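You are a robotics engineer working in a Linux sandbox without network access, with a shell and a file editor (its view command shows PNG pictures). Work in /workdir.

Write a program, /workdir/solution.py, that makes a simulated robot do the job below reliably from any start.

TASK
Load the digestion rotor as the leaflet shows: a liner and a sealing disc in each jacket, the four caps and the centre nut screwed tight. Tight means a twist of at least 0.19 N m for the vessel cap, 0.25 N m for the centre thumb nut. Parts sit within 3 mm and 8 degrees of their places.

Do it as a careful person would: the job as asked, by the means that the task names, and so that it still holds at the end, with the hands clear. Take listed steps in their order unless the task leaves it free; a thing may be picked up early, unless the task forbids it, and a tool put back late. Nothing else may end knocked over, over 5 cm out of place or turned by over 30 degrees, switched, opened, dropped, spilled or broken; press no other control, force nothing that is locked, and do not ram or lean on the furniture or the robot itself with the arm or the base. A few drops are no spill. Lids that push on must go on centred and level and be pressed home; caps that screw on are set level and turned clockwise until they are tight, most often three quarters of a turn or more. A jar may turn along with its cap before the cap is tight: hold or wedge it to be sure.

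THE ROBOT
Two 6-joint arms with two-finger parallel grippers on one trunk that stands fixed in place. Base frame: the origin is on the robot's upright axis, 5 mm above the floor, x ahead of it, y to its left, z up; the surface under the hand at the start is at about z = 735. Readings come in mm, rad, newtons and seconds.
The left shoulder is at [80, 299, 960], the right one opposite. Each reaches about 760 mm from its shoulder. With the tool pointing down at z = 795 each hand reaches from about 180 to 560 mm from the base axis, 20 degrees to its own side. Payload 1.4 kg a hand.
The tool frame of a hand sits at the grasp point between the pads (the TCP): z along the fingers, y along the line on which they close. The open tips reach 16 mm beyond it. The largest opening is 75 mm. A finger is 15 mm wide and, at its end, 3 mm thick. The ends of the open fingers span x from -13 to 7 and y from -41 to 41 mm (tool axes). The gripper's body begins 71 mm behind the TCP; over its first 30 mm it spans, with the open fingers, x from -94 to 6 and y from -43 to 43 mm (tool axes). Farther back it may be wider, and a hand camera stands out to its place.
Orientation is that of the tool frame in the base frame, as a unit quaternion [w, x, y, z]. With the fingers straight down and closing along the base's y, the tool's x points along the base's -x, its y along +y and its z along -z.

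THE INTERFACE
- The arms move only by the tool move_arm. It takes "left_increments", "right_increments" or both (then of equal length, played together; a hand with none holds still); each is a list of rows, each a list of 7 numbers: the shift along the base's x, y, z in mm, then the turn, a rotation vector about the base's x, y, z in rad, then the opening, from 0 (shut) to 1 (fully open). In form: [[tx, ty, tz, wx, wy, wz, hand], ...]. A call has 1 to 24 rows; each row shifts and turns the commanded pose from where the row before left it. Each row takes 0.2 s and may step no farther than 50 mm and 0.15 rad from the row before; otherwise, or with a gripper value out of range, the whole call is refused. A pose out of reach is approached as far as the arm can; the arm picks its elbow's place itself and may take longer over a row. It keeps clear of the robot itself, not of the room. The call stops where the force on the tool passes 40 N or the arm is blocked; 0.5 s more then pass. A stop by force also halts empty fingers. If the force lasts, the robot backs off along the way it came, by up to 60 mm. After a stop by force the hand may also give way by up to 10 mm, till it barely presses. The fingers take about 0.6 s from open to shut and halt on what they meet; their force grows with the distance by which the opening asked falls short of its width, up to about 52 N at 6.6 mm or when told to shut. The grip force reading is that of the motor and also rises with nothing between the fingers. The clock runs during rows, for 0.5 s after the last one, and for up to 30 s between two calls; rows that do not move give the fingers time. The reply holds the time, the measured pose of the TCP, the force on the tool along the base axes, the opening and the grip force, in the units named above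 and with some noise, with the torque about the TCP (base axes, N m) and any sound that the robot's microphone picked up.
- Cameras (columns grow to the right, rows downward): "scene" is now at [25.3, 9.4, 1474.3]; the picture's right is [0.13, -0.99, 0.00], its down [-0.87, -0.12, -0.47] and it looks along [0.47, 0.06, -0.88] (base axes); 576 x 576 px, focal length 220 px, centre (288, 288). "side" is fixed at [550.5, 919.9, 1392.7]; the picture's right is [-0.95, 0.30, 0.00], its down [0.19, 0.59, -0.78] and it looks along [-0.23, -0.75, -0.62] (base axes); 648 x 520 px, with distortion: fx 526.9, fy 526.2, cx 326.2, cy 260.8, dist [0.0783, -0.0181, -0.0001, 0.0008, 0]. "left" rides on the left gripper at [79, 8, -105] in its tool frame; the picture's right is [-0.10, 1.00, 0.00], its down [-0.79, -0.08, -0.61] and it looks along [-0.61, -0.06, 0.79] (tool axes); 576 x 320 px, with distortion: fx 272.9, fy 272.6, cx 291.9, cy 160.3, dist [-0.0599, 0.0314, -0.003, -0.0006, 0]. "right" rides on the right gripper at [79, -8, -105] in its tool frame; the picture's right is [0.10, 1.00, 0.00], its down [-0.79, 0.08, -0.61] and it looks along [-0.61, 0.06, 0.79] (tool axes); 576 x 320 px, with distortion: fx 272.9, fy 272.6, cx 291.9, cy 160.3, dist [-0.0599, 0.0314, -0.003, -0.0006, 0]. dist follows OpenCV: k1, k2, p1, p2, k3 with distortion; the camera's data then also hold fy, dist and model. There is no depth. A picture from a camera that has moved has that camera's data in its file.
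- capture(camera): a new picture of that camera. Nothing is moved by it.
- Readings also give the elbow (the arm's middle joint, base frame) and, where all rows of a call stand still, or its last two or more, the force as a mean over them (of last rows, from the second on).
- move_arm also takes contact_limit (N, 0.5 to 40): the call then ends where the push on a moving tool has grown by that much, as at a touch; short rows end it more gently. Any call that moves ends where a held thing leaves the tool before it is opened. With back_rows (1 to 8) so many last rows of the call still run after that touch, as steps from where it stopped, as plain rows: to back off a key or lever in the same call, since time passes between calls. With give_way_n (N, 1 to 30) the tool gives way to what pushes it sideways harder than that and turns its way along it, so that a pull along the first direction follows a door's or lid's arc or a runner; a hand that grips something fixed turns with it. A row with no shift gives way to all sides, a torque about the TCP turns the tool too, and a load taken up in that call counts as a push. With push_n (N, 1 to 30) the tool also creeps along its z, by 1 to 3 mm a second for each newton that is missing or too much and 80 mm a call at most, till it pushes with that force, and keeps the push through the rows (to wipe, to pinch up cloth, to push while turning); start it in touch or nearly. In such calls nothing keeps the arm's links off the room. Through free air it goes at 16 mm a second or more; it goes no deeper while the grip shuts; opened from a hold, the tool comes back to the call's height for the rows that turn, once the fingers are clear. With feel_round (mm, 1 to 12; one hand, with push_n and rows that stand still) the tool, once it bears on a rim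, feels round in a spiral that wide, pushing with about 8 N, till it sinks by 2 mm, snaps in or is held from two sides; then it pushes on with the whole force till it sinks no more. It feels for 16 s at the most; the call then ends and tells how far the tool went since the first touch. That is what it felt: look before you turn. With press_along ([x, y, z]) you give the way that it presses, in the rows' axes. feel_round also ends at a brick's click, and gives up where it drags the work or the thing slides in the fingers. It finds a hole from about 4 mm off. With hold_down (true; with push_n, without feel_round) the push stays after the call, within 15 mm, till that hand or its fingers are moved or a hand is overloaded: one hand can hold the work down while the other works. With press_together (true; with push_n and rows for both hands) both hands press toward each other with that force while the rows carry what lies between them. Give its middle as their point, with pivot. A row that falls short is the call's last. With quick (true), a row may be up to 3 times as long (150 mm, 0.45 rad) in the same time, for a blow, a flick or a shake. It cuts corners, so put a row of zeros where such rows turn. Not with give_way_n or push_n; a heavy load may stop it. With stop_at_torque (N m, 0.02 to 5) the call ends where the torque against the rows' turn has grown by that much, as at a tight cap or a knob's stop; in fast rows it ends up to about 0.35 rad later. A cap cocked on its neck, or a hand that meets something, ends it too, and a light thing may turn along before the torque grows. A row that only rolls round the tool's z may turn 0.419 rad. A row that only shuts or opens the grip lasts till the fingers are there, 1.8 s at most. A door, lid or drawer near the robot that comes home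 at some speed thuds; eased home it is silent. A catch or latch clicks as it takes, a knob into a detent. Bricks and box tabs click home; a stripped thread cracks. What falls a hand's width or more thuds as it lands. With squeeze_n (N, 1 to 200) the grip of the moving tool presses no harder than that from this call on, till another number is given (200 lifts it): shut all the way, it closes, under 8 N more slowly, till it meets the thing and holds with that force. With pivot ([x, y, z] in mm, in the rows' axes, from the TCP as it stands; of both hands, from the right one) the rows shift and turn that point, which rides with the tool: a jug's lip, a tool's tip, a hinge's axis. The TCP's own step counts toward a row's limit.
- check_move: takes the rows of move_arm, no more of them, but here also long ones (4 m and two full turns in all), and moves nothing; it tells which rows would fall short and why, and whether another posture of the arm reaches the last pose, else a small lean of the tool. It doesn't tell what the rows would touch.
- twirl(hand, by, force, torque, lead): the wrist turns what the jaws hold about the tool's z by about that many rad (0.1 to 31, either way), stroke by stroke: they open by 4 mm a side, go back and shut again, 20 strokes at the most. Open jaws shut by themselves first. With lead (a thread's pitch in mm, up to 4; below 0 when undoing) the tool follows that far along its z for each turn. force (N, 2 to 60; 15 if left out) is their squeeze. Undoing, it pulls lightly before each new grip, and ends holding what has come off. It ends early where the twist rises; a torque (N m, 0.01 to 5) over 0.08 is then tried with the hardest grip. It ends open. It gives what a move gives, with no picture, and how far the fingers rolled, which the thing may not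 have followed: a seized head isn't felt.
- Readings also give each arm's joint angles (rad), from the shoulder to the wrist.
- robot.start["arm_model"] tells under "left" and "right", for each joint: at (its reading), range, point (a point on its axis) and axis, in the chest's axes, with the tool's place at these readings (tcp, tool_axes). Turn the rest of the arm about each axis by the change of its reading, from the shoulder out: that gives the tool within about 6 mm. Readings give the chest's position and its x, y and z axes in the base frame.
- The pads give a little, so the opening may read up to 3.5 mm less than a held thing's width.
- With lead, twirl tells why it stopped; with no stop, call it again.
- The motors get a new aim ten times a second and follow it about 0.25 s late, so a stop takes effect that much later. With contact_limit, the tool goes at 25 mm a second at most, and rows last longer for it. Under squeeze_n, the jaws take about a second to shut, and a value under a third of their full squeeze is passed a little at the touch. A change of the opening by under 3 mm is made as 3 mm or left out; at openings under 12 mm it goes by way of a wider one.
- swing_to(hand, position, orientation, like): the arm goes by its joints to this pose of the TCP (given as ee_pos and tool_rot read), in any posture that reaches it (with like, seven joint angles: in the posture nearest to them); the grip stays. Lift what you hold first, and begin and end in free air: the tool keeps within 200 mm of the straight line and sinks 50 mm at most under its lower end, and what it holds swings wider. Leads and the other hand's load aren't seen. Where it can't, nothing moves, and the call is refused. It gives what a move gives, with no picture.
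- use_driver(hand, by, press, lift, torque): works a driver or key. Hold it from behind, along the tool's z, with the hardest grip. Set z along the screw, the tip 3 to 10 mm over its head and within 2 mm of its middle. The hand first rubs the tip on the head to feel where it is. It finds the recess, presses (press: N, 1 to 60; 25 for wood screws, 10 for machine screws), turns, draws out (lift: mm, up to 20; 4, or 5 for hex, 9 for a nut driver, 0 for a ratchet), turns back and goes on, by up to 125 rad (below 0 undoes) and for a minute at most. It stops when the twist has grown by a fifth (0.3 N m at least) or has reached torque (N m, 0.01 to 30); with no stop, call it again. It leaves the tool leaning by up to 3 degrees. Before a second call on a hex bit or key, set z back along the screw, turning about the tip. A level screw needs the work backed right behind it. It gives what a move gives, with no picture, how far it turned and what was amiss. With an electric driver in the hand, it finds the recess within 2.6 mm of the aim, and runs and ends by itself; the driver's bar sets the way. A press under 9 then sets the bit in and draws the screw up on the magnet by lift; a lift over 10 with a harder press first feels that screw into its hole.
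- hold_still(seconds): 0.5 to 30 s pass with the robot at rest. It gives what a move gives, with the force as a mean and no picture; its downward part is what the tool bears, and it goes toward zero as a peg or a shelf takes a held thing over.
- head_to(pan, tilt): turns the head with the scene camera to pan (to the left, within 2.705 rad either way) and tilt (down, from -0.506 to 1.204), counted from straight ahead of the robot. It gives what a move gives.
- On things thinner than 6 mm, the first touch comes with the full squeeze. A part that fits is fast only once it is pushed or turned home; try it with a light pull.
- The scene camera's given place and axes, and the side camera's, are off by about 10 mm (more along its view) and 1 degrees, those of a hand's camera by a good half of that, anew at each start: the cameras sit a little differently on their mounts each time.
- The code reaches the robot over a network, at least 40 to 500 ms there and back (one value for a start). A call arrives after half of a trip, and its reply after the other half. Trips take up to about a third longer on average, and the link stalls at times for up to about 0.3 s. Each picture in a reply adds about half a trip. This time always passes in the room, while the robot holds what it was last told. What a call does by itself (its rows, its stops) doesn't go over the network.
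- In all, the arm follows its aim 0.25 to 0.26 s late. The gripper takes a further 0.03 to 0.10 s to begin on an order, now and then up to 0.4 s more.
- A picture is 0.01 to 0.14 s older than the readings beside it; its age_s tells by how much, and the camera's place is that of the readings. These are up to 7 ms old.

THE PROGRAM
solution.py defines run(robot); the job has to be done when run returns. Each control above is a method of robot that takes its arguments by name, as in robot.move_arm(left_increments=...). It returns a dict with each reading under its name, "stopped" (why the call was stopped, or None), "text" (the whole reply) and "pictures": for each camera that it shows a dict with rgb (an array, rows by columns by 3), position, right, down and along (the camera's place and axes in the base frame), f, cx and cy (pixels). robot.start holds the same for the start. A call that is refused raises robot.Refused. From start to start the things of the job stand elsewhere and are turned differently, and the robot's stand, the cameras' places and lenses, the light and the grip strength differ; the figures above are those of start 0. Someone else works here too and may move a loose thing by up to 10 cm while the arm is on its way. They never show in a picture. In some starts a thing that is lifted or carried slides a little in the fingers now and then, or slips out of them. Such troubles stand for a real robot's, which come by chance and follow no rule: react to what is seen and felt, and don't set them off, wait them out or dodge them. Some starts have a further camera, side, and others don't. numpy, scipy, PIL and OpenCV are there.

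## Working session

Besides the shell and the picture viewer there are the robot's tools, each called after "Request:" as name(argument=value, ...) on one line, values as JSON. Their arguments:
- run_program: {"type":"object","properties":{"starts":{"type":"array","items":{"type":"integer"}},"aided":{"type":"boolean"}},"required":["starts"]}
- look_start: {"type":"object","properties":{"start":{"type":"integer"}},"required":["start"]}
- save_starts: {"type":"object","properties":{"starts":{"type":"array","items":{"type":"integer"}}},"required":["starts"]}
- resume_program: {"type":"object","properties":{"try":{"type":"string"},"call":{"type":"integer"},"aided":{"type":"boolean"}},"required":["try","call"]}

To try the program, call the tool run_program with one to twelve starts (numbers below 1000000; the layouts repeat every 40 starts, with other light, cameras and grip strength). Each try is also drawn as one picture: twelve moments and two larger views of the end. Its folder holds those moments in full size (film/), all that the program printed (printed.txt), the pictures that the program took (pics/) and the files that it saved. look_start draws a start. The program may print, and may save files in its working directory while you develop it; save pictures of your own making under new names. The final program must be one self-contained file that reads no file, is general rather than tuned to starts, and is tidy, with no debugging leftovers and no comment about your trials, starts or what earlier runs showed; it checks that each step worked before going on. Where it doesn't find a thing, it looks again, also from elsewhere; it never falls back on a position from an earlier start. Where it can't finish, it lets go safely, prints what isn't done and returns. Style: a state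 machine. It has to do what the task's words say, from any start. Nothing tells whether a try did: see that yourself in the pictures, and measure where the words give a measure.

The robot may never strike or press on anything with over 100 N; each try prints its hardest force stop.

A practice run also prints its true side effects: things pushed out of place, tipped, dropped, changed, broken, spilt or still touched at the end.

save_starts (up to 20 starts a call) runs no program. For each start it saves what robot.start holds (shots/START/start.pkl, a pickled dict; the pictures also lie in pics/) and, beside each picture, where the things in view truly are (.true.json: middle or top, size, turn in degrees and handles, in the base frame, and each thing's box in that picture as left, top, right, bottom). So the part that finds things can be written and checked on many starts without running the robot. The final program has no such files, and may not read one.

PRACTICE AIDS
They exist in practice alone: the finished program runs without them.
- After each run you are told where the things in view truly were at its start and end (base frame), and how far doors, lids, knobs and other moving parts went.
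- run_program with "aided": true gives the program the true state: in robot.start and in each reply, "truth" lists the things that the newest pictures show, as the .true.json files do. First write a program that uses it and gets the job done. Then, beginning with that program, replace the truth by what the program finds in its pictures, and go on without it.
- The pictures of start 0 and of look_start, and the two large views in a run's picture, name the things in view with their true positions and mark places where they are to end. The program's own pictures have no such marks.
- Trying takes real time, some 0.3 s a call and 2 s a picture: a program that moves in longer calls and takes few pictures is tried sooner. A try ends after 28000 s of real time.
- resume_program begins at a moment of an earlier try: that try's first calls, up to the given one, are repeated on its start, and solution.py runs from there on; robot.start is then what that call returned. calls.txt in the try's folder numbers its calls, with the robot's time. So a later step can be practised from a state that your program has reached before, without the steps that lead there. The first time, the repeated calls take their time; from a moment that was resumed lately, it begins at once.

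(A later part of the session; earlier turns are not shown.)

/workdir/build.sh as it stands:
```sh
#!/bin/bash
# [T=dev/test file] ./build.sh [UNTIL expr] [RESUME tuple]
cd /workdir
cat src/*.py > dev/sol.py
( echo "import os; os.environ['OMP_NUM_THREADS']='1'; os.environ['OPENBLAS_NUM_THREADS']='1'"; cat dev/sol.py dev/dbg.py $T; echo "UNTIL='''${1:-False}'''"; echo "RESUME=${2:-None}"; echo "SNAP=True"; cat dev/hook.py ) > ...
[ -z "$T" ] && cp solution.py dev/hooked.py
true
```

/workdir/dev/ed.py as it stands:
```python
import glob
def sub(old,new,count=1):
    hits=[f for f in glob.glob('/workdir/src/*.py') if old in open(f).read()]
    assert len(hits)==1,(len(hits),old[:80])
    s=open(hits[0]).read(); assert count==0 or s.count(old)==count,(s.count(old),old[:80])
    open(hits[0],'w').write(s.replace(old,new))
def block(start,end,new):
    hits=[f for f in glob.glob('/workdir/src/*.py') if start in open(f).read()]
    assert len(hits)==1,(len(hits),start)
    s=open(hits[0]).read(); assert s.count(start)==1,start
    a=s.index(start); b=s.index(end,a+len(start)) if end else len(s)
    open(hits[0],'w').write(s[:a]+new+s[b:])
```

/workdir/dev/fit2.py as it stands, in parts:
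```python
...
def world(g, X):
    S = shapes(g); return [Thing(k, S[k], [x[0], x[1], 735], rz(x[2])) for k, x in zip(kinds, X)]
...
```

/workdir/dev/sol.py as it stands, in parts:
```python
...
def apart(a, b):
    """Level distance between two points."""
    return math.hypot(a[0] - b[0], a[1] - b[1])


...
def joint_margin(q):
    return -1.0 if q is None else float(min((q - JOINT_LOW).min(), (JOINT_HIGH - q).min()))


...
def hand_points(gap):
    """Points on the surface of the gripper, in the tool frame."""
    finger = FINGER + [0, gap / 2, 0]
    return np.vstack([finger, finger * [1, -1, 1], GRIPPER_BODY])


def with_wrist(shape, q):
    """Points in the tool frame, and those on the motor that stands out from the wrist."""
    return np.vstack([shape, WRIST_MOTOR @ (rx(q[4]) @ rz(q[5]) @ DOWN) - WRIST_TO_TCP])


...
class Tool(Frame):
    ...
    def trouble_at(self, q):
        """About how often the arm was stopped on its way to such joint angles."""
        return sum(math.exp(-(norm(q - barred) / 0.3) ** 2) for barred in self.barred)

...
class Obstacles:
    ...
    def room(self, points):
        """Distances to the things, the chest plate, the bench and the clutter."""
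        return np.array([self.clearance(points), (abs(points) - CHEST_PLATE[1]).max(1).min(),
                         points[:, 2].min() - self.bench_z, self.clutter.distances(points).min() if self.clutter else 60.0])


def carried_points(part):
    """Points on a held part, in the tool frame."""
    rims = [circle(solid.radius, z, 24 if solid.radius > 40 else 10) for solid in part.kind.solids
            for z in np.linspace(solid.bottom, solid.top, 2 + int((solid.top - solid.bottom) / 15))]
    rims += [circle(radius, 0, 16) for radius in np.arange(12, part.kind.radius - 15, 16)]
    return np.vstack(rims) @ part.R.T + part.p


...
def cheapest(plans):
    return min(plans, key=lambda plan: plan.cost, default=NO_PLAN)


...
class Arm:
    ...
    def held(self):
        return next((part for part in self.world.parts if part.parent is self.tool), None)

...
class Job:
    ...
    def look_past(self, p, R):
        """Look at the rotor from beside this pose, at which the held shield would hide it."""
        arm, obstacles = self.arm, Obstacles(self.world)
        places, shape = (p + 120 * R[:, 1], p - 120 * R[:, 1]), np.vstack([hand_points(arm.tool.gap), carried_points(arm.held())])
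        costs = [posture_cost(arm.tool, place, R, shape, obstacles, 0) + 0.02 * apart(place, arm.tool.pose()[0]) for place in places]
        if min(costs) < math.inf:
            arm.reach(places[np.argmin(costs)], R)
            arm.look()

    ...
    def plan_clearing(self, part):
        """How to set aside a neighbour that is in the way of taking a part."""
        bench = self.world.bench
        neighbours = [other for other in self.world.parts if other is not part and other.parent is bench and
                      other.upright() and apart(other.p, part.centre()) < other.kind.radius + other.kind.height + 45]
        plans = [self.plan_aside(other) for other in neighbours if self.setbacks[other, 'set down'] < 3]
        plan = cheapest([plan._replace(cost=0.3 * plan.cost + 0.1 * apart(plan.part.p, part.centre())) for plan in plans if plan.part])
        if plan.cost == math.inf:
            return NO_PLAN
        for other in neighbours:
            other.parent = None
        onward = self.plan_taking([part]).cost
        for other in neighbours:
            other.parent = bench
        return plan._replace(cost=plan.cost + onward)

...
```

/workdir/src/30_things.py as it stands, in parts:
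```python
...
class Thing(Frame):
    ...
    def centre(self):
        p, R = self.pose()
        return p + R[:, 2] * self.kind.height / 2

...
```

View /workdir/v/a.png

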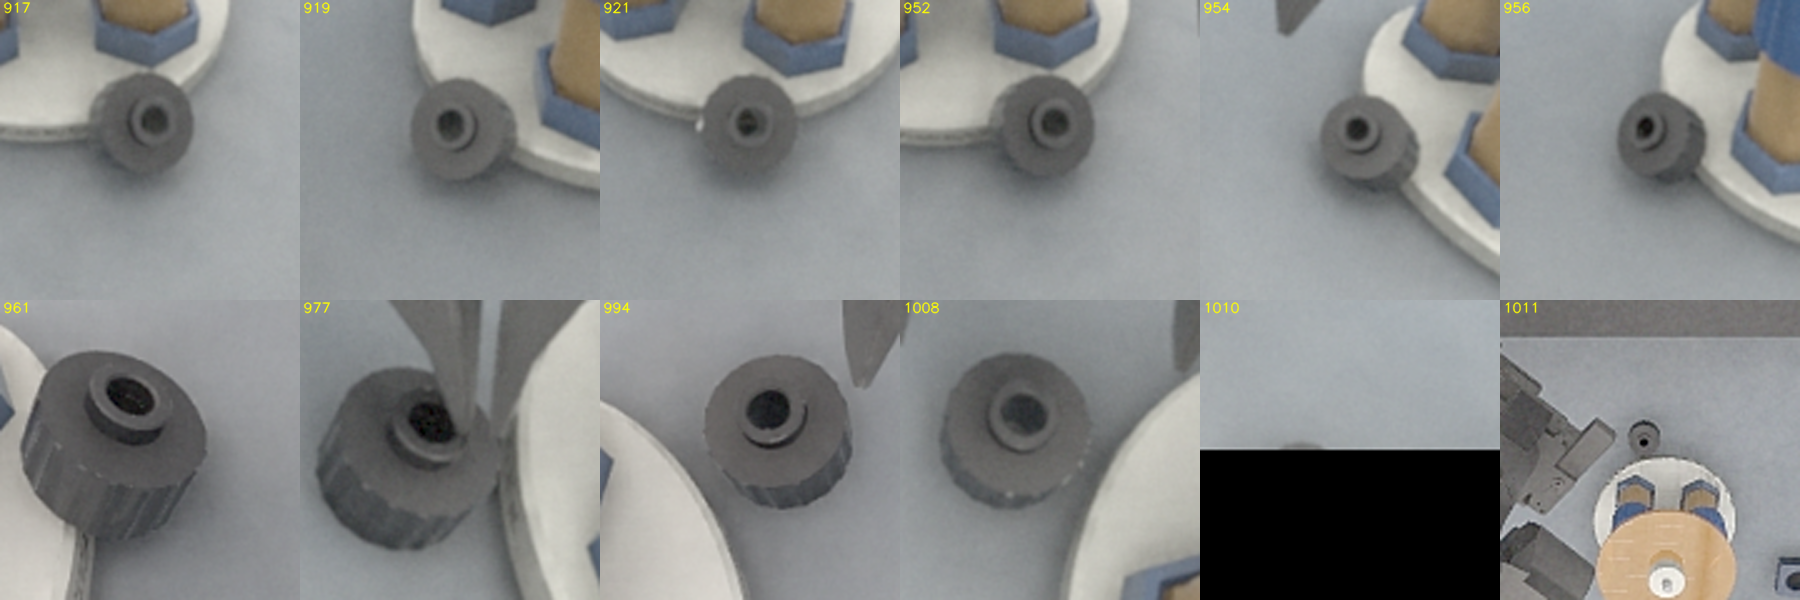

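```bash
cd /workdir && sed -n 110,290p src/40_view.py; sed -n 1,60p src/20_belief.py; awk 'length>130{print FILENAME": "FNR": "length}' src/*.py; awk 'length>120' src/*.py | wc -l
```

```text
                    OCHRE: ramp(warmth, 0.22, 0.45) * ramp(redness, 0.03, 0.12) * (1 - reddish),
                    RED: ramp(redness, 0.15, 0.4) * reddish,
                    BLUE: ramp(warmth, -0.40, -0.62),
                    NAVY: ramp(warmth, -0.28, -0.45),
                    BLACK: ramp(light, 98, 74) * ramp(abs(warmth) - 0.1 * ramp(light, 60, 35), 0.22, 0.12)}
        likeness.update({STEEL: grey, RED_RIMMED: likeness[RED].copy()})
        likeness = {colour: np.ascontiguousarray(image, np.float32) for colour, image in likeness.items()}
        for blob in cv2.findContours((likeness[RED] > 0.5).astype(np.uint8), cv2.RETR_EXTERNAL, cv2.CHAIN_APPROX_SIMPLE)[0]:
            cv2.fillConvexPoly(likeness[RED_RIMMED], cv2.convexHull(blob), 1.0)
        return likeness

    def mask_of(self, things, margin):
        """The pixels that the robot or these things account for."""
        mask = self.hidden.copy()
        for thing in things:
            p, R = thing.pose()
            for solid in thing.kind.solids:
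                ends = (solid.bottom - margin / 2, solid.top + margin / 2)
                self.paint(mask, np.vstack([circle(solid.radius + margin, z, 16) + solid.at for z in ends]) @ R.T + p)
        return mask

    def shows(self, colour, points, mask):
        """Mean likeness over the last axis of the points, and the share of them that is not masked."""
        pixels = self.project(points)
        clear = 1 - self.sample(mask, pixels, 1.0)
        return (self.sample(self.likeness[colour], pixels) * clear).sum(-1) / (clear.sum(-1) + 0.5), clear.mean(-1)

    def match(self, kind, feet, axes, mask):
        """How much it looks as if a part had its foot and its axis so, for many such poses."""
        body = kind.body
        sight = feet + axes * (body.bottom + body.top) / 2 - self.eye
        across = unit(np.cross(axes, sight))
        away = np.cross(across, axes) * -np.sign((sight * axes).sum(-1, keepdims=True) + 1e-9)
        levels = np.linspace(body.bottom + 1, body.top - 1, 4)
        inner = np.vstack([circle(0.75 * body.radius, z, 8) for z in levels])
        arc = circle(1, 0, 8)[1:4]
        rim = np.vstack([np.tile([(1, 0, 0), (-1, 0, 0)], (4, 1)), arc, -arc])
        rim_levels = np.r_[np.repeat(levels, 2), [body.top + 3] * 3, [body.bottom - 3] * 3]
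        frames = np.stack([across, away, axes + 0 * across], 1)
        radius = body.radius + np.maximum(4, 2 * norm(sight) / self.focal[0])
        outer = rim * radius[:, None, None] + rim_levels[:, None] * up(1)
        filled, visible = self.shows(body.colour, feet[:, None] + inner @ frames, mask)
        spilt, _ = self.shows(body.colour, feet[:, None] + outer @ frames, mask)
        return (filled - 0.8 * spilt) * ramp(visible, 0.15, 0.6)


class Outline:
    """Points on the visible edges of a frame, and where a view shows these edges."""

    def __init__(self, view, frame, points, tangents, colours, darker):
        self.view, self.frame, self.points, self.tangents = view, frame, points, tangents
        self.colours, self.darker = colours, darker
        self.found, self.normals, self.trust = np.zeros((len(points), 2)), None, np.zeros(len(points))

    @staticmethod
    def trace(view, frame, points, tangents):
        p, R = frame.pose()
        placed = points @ R.T + p
        pixels = view.project(placed)
        along = unit(view.project(placed + 0.2 * tangents @ R.T) - pixels)
        return placed, pixels, np.c_[along[:, 1], -along[:, 0]]

    @classmethod
    def of_thing(cls, view, thing, scene):
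        """The outline of a thing together with all that sits on it."""
        pieces = []
        for member in (other for other in scene if other.rides_on(thing)):
            (p, R), (at, axes) = member.pose(), member.pose_in(thing)
            for solid in member.kind.solids:
                corners, points, tangents = solid.outline((view.eye - p) @ R)
                pieces.append((corners @ axes.T + at, points @ axes.T + at, tangents @ axes.T))
        corners, points, tangents = (np.vstack(column) for column in zip(*pieces))
        placed, pixels, normals = cls.trace(view, thing, corners, tangents)
        mask = view.covered if thing.parent is view.camera.parent else view.hidden
        index = np.flatnonzero(view.sample(mask, pixels, 1.0) < 0.5)
        if not len(index):
            return cls(view, thing, points[index], tangents[index], np.zeros((0, 2), int), np.zeros(0))
        probes = pixels[index, None] + np.array([-2, -0.3, 0.3, 2])[:, None] * normals[index, None]
        depth, colour, face = (column.reshape(-1, 4) for column in cast(scene, view.eye, view.rays(probes)))
        nearer, slack = norm(placed[index] - view.eye)[:, None] - depth[:, 1:3], 2 + 2 * view.mm_per_pixel(placed[index])
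        bore, alike = face == BORE, colour[:, :-1] == colour[:, 1:]
        darker = (bore[:, 2:].all(1) * 1.0 - bore[:, :2].all(1)) * (bore[:, 1] != bore[:, 2]) * alike[:, 1]
        clean = ((alike == [True, False, True]).all(1) | (darker != 0)) & (nearer.max(1) < 9 + slack) & (nearer.min(1) < slack)
        return cls(view, thing, points[index[clean]], tangents[index[clean]], colour[clean, 1:3], darker[clean])

    @classmethod
    def of_fingers(cls, view, tool):
        points, tangents, outward = [], [], []
        for sign in (1, -1):
            for a, b, side in FINGER_OUTLINES:
                line = (np.linspace(a, b, 10) + [0, tool.gap / 2, 0]) * [1, sign, 1]
                points.append(line)
                tangents.append(np.tile(unit(line[1] - line[0]), (10, 1)))
                outward.append(np.tile([0, sign * side, 0], (10, 1)))
        points, tangents = np.vstack(points), np.vstack(tangents)
        _, pixels, normals = cls.trace(view, tool, points, tangents)
        beside = cls.trace(view, tool, points + np.vstack(outward), tangents)[1]
        leaving = ((beside - pixels) * normals).sum(1) > 0
        colours = np.where(leaving[:, None], [BLACK, OTHER], [OTHER, BLACK])
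        return cls(view, tool, points, tangents, colours, np.where(leaving, -1.0, 1.0))

    def quality(self, step, before, after):
        """How well a step in colour between two pixels suits each edge; the edges run along the first axis."""
        like = np.zeros((2, 2) + before.shape[:-1])
        for side in (0, 1):
            for colour in set(self.colours[:, side]) - {OTHER}:
                rows = self.colours[:, side] == colour
                like[side][:, rows] = self.view.sample(self.view.likeness[colour], np.array([before[rows], after[rows]]))
        first, second = self.colours[:, :1], self.colours[:, 1:]
        fits_before = np.where(first == OTHER, 1 - 0.75 * like[1, 0], 0.15 + 0.85 * like[0, 0])
        fits_after = np.where(second == OTHER, 1 - 0.75 * like[0, 1], 0.15 + 0.85 * like[1, 1])
        fits = np.where(first == second, 0.6 * np.maximum(fits_before, fits_after), fits_before * fits_after)
        return ramp(norm(step), 0.35, 1.6) * fits * (self.darker[:, None] * step.sum(-1) <= 0)

    def scan(self, shifts, blur):
        """How well the outline suits the view, give or take so many pixels, after each of these shifts."""
        view = self.view
        placed, _, normals = self.trace(view, self.frame, self.points, self.tangents)
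        pixels = view.project(placed[:, None] + shifts)
        before, after = pixels - blur * normals[:, None], pixels + blur * normals[:, None]
        step = np.sqrt(view.sample(view.rgb, after) + 10) - np.sqrt(view.sample(view.rgb, before) + 10)
        return self.quality(step, before, after).mean(0)

    def search(self, reach):
        """Look across each edge, this many pixels either way, for the step between its two colours."""
        view = self.view
        _, pixels, normals = self.trace(view, self.frame, self.points, self.tangents)
        offsets = np.arange(-reach - 2.5, reach + 2.51, 0.5)
        lines = pixels[:, None] + offsets[:, None] * normals[:, None]
        along = np.c_[-normals[:, 1], normals[:, 0]][:, None]
        profile = np.sqrt(sum(view.sample(view.rgb, lines + k * along) for k in (-1, 0, 1)) / 3 + 10)
        step = profile[:, 6:-2] - profile[:, 2:-6]
        strength = norm(step)
        quality = self.quality(step, lines[:, :-8], lines[:, 8:])[:, 1:-1]
        quality *= (strength[:, 1:-1] >= strength[:, 2:]) & (strength[:, 1:-1] > strength[:, :-2])
        offsets = offsets[5:-5]
        best = (quality * np.sqrt(np.minimum(strength[:, 1:-1], 4)) * np.exp(-0.5 * (offsets / reach) ** 2)).argmax(1)
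        rows = np.arange(len(best))
        a, b, c = (strength[rows, best + k] for k in range(3))
        shift = offsets[best] + np.clip(0.25 * (a - c) / np.minimum(a - 2 * b + c, -1e-6), -0.25, 0.25)
        self.found, self.normals = pixels + shift[:, None] * normals, normals
        self.trust = ramp(quality[rows, best], 0.05, 0.5)

    def misses(self):
        p, R = self.frame.pose()
        return ((self.found - self.view.project(self.points @ R.T + p)) * self.normals).sum(1)

    def slopes(self):
        """How far each edge moves in the picture with a shift or turn of the frame against the camera."""
        p, R = self.frame.pose()
        placed = self.points @ R.T + p
        moved = self.view.project(placed[:, None] + 0.01 * EYE) - self.view.project(placed)[:, None]
        by_shift = (moved * self.normals[:, None]).sum(-1) / 0.01
        return np.c_[by_shift, np.cross(placed, by_shift)]

    def support(self):
        """The share of the outline that the view bears out; points that crowd together in the view count as one."""
        p, R = self.frame.pose()
        sights = self.points @ R.T + p - self.view.eye
        seen = unit(sights) * norm(sights).mean()
        weights = 1 / ramp(cdist(seen, seen), 4.4, 0).sum(1)
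        return float(np.average(np.minimum(1, 2.5 * self.trust) * ramp(abs(self.misses()), 1.8, 0.9), weights=weights))

    def correct(self, prior, change, tolerance):
        """One round of the iterated Kalman update. Returns the change from the prior and the new covariance."""
        belief, view = self.frame.belief, self.view
        misses, slopes = self.misses(), self.slopes()
        weights = self.trust / (1 + (misses / tolerance) ** 2) ** 2
        weights = weights / (0.45 ** 2 * (1 + weights.sum() / 15))
        relative = self.frame.motions() - view.camera.motions()
        information, spread = slopes.T * weights @ slopes, belief.cov @ relative.T
        gain = spread @ np.linalg.inv(np.eye(6) + information @ relative @ spread)
        change = gain @ (slopes.T @ (weights * misses) + information @ relative @ change)
        belief.set_means(prior, change)
        view.eye, view.axes = view.camera.pose()
        learnt = gain @ information @ spread.T
        return change, belief.cov - (learnt + learnt.T) / 2
# ---------------------------------------------------------------- what is believed

class Belief:
    """The joint covariance of all uncertain frames; each frame keeps its own mean."""

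    def __init__(self):
        self.cov = np.zeros((0, 0))
        self.members = []

    def enrol(self, member, sigma):
        first = len(self.cov)
        self.cov = np.pad(self.cov, (0, len(sigma)))
        self.cov[first:, first:] = np.diag(np.square(sigma))
        self.members.append(member)
        return slice(first, first + len(sigma))

    def means(self):
        return [member.mean() for member in self.members]

    def set_means(self, means, change):
        for member, mean in zip(self.members, means):
            member.set_mean(mean, change[member.slot])


class Frame:
    """An uncertain rigid pose within a parent frame."""

    def __init__(self, belief, parent, p, R, sigma):
        self.belief, self.parent, self.p, self.R = belief, parent, np.array(p, float), R
        self.slot = belief.enrol(self, sigma)

    def parent_pose(self):
        return self.parent.pose() if self.parent else (np.zeros(3), EYE)

    def pose(self):
        p, R = self.parent_pose()
        return p + R @ self.p, R @ self.R

    def mean(self):
        return self.p, self.R

    def set_mean(self, mean, change):
        self.p, self.R = mean[0] + change[:3], rotm(change[3:]) @ mean[1]

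    def own_motions(self):
        return np.eye(6)

    def motions(self):
        """How the frame shifts at the world's origin and turns with each number of the belief."""
        total = self.parent.motions() if self.parent else np.zeros((6, len(self.belief.cov)))
        axes, own = self.parent_pose()[1], self.own_motions()
        turn = axes @ own[3:]
        total[:, self.slot] = np.vstack([axes @ own[:3] + np.cross(self.pose()[0], turn.T).T, turn])
        return total

    def loosen(self, sigma, pivot=None):
        """Allow for a shift, and a turn about the pivot, both in the parent's axes."""
        spread = np.diag(np.array(sigma, float))
        if pivot is not None:
            spread[:3, 3:] = np.cross(spread[3:, 3:].T, self.p - pivot).T
src/60_plan.py: 351: 138
src/80_job.py: 65: 133
src/80_job.py: 191: 135
47
```

```bash
cd /workdir && cat > dev/x.py <<'EOF'
from ed import *
sub('''        if joint_margin(q) > 0.08 and world.tools[side].trouble_at(q) < 0.2 and \\
                (obstacles.room(with_wrist(shape, q) @ R.T + p) > [45, 45, 120, 30]).all() and (obstacles.room(line)[:2] > [0, 35]).all():
''','''        if joint_margin(q) > 0.08 and world.tools[side].trouble_at(q) < 0.2 and (obstacles.room(line)[:2] > [0, 35]).all() and \\
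                (obstacles.room(with_wrist(shape, q) @ R.T + p) > [45, 45, 120, 30]).all():
''')
sub('''        places, shape = (p + 120 * R[:, 1], p - 120 * R[:, 1]), np.vstack([hand_points(arm.tool.gap), carried_points(arm.held())])
''','''        places = p + 120 * R[:, 1], p - 120 * R[:, 1]
        shape = np.vstack([hand_points(arm.tool.gap), carried_points(arm.held())])
''')
sub('''        plan = cheapest([plan._replace(cost=0.3 * plan.cost + 0.1 * apart(plan.part.p, part.centre())) for plan in plans if plan.part])
''','''        plan = cheapest([plan._replace(cost=0.3 * plan.cost + 0.1 * apart(plan.part.p, part.centre()))
                         for plan in plans if plan.part])
''')
EOF
cd dev && python x.py && cd .. && awk 'length>130{print FILENAME": "FNR": "length}' src/*.py; ./build.sh "spy.n>2500"
```

```text
src/80_job.py: 66: 133
```

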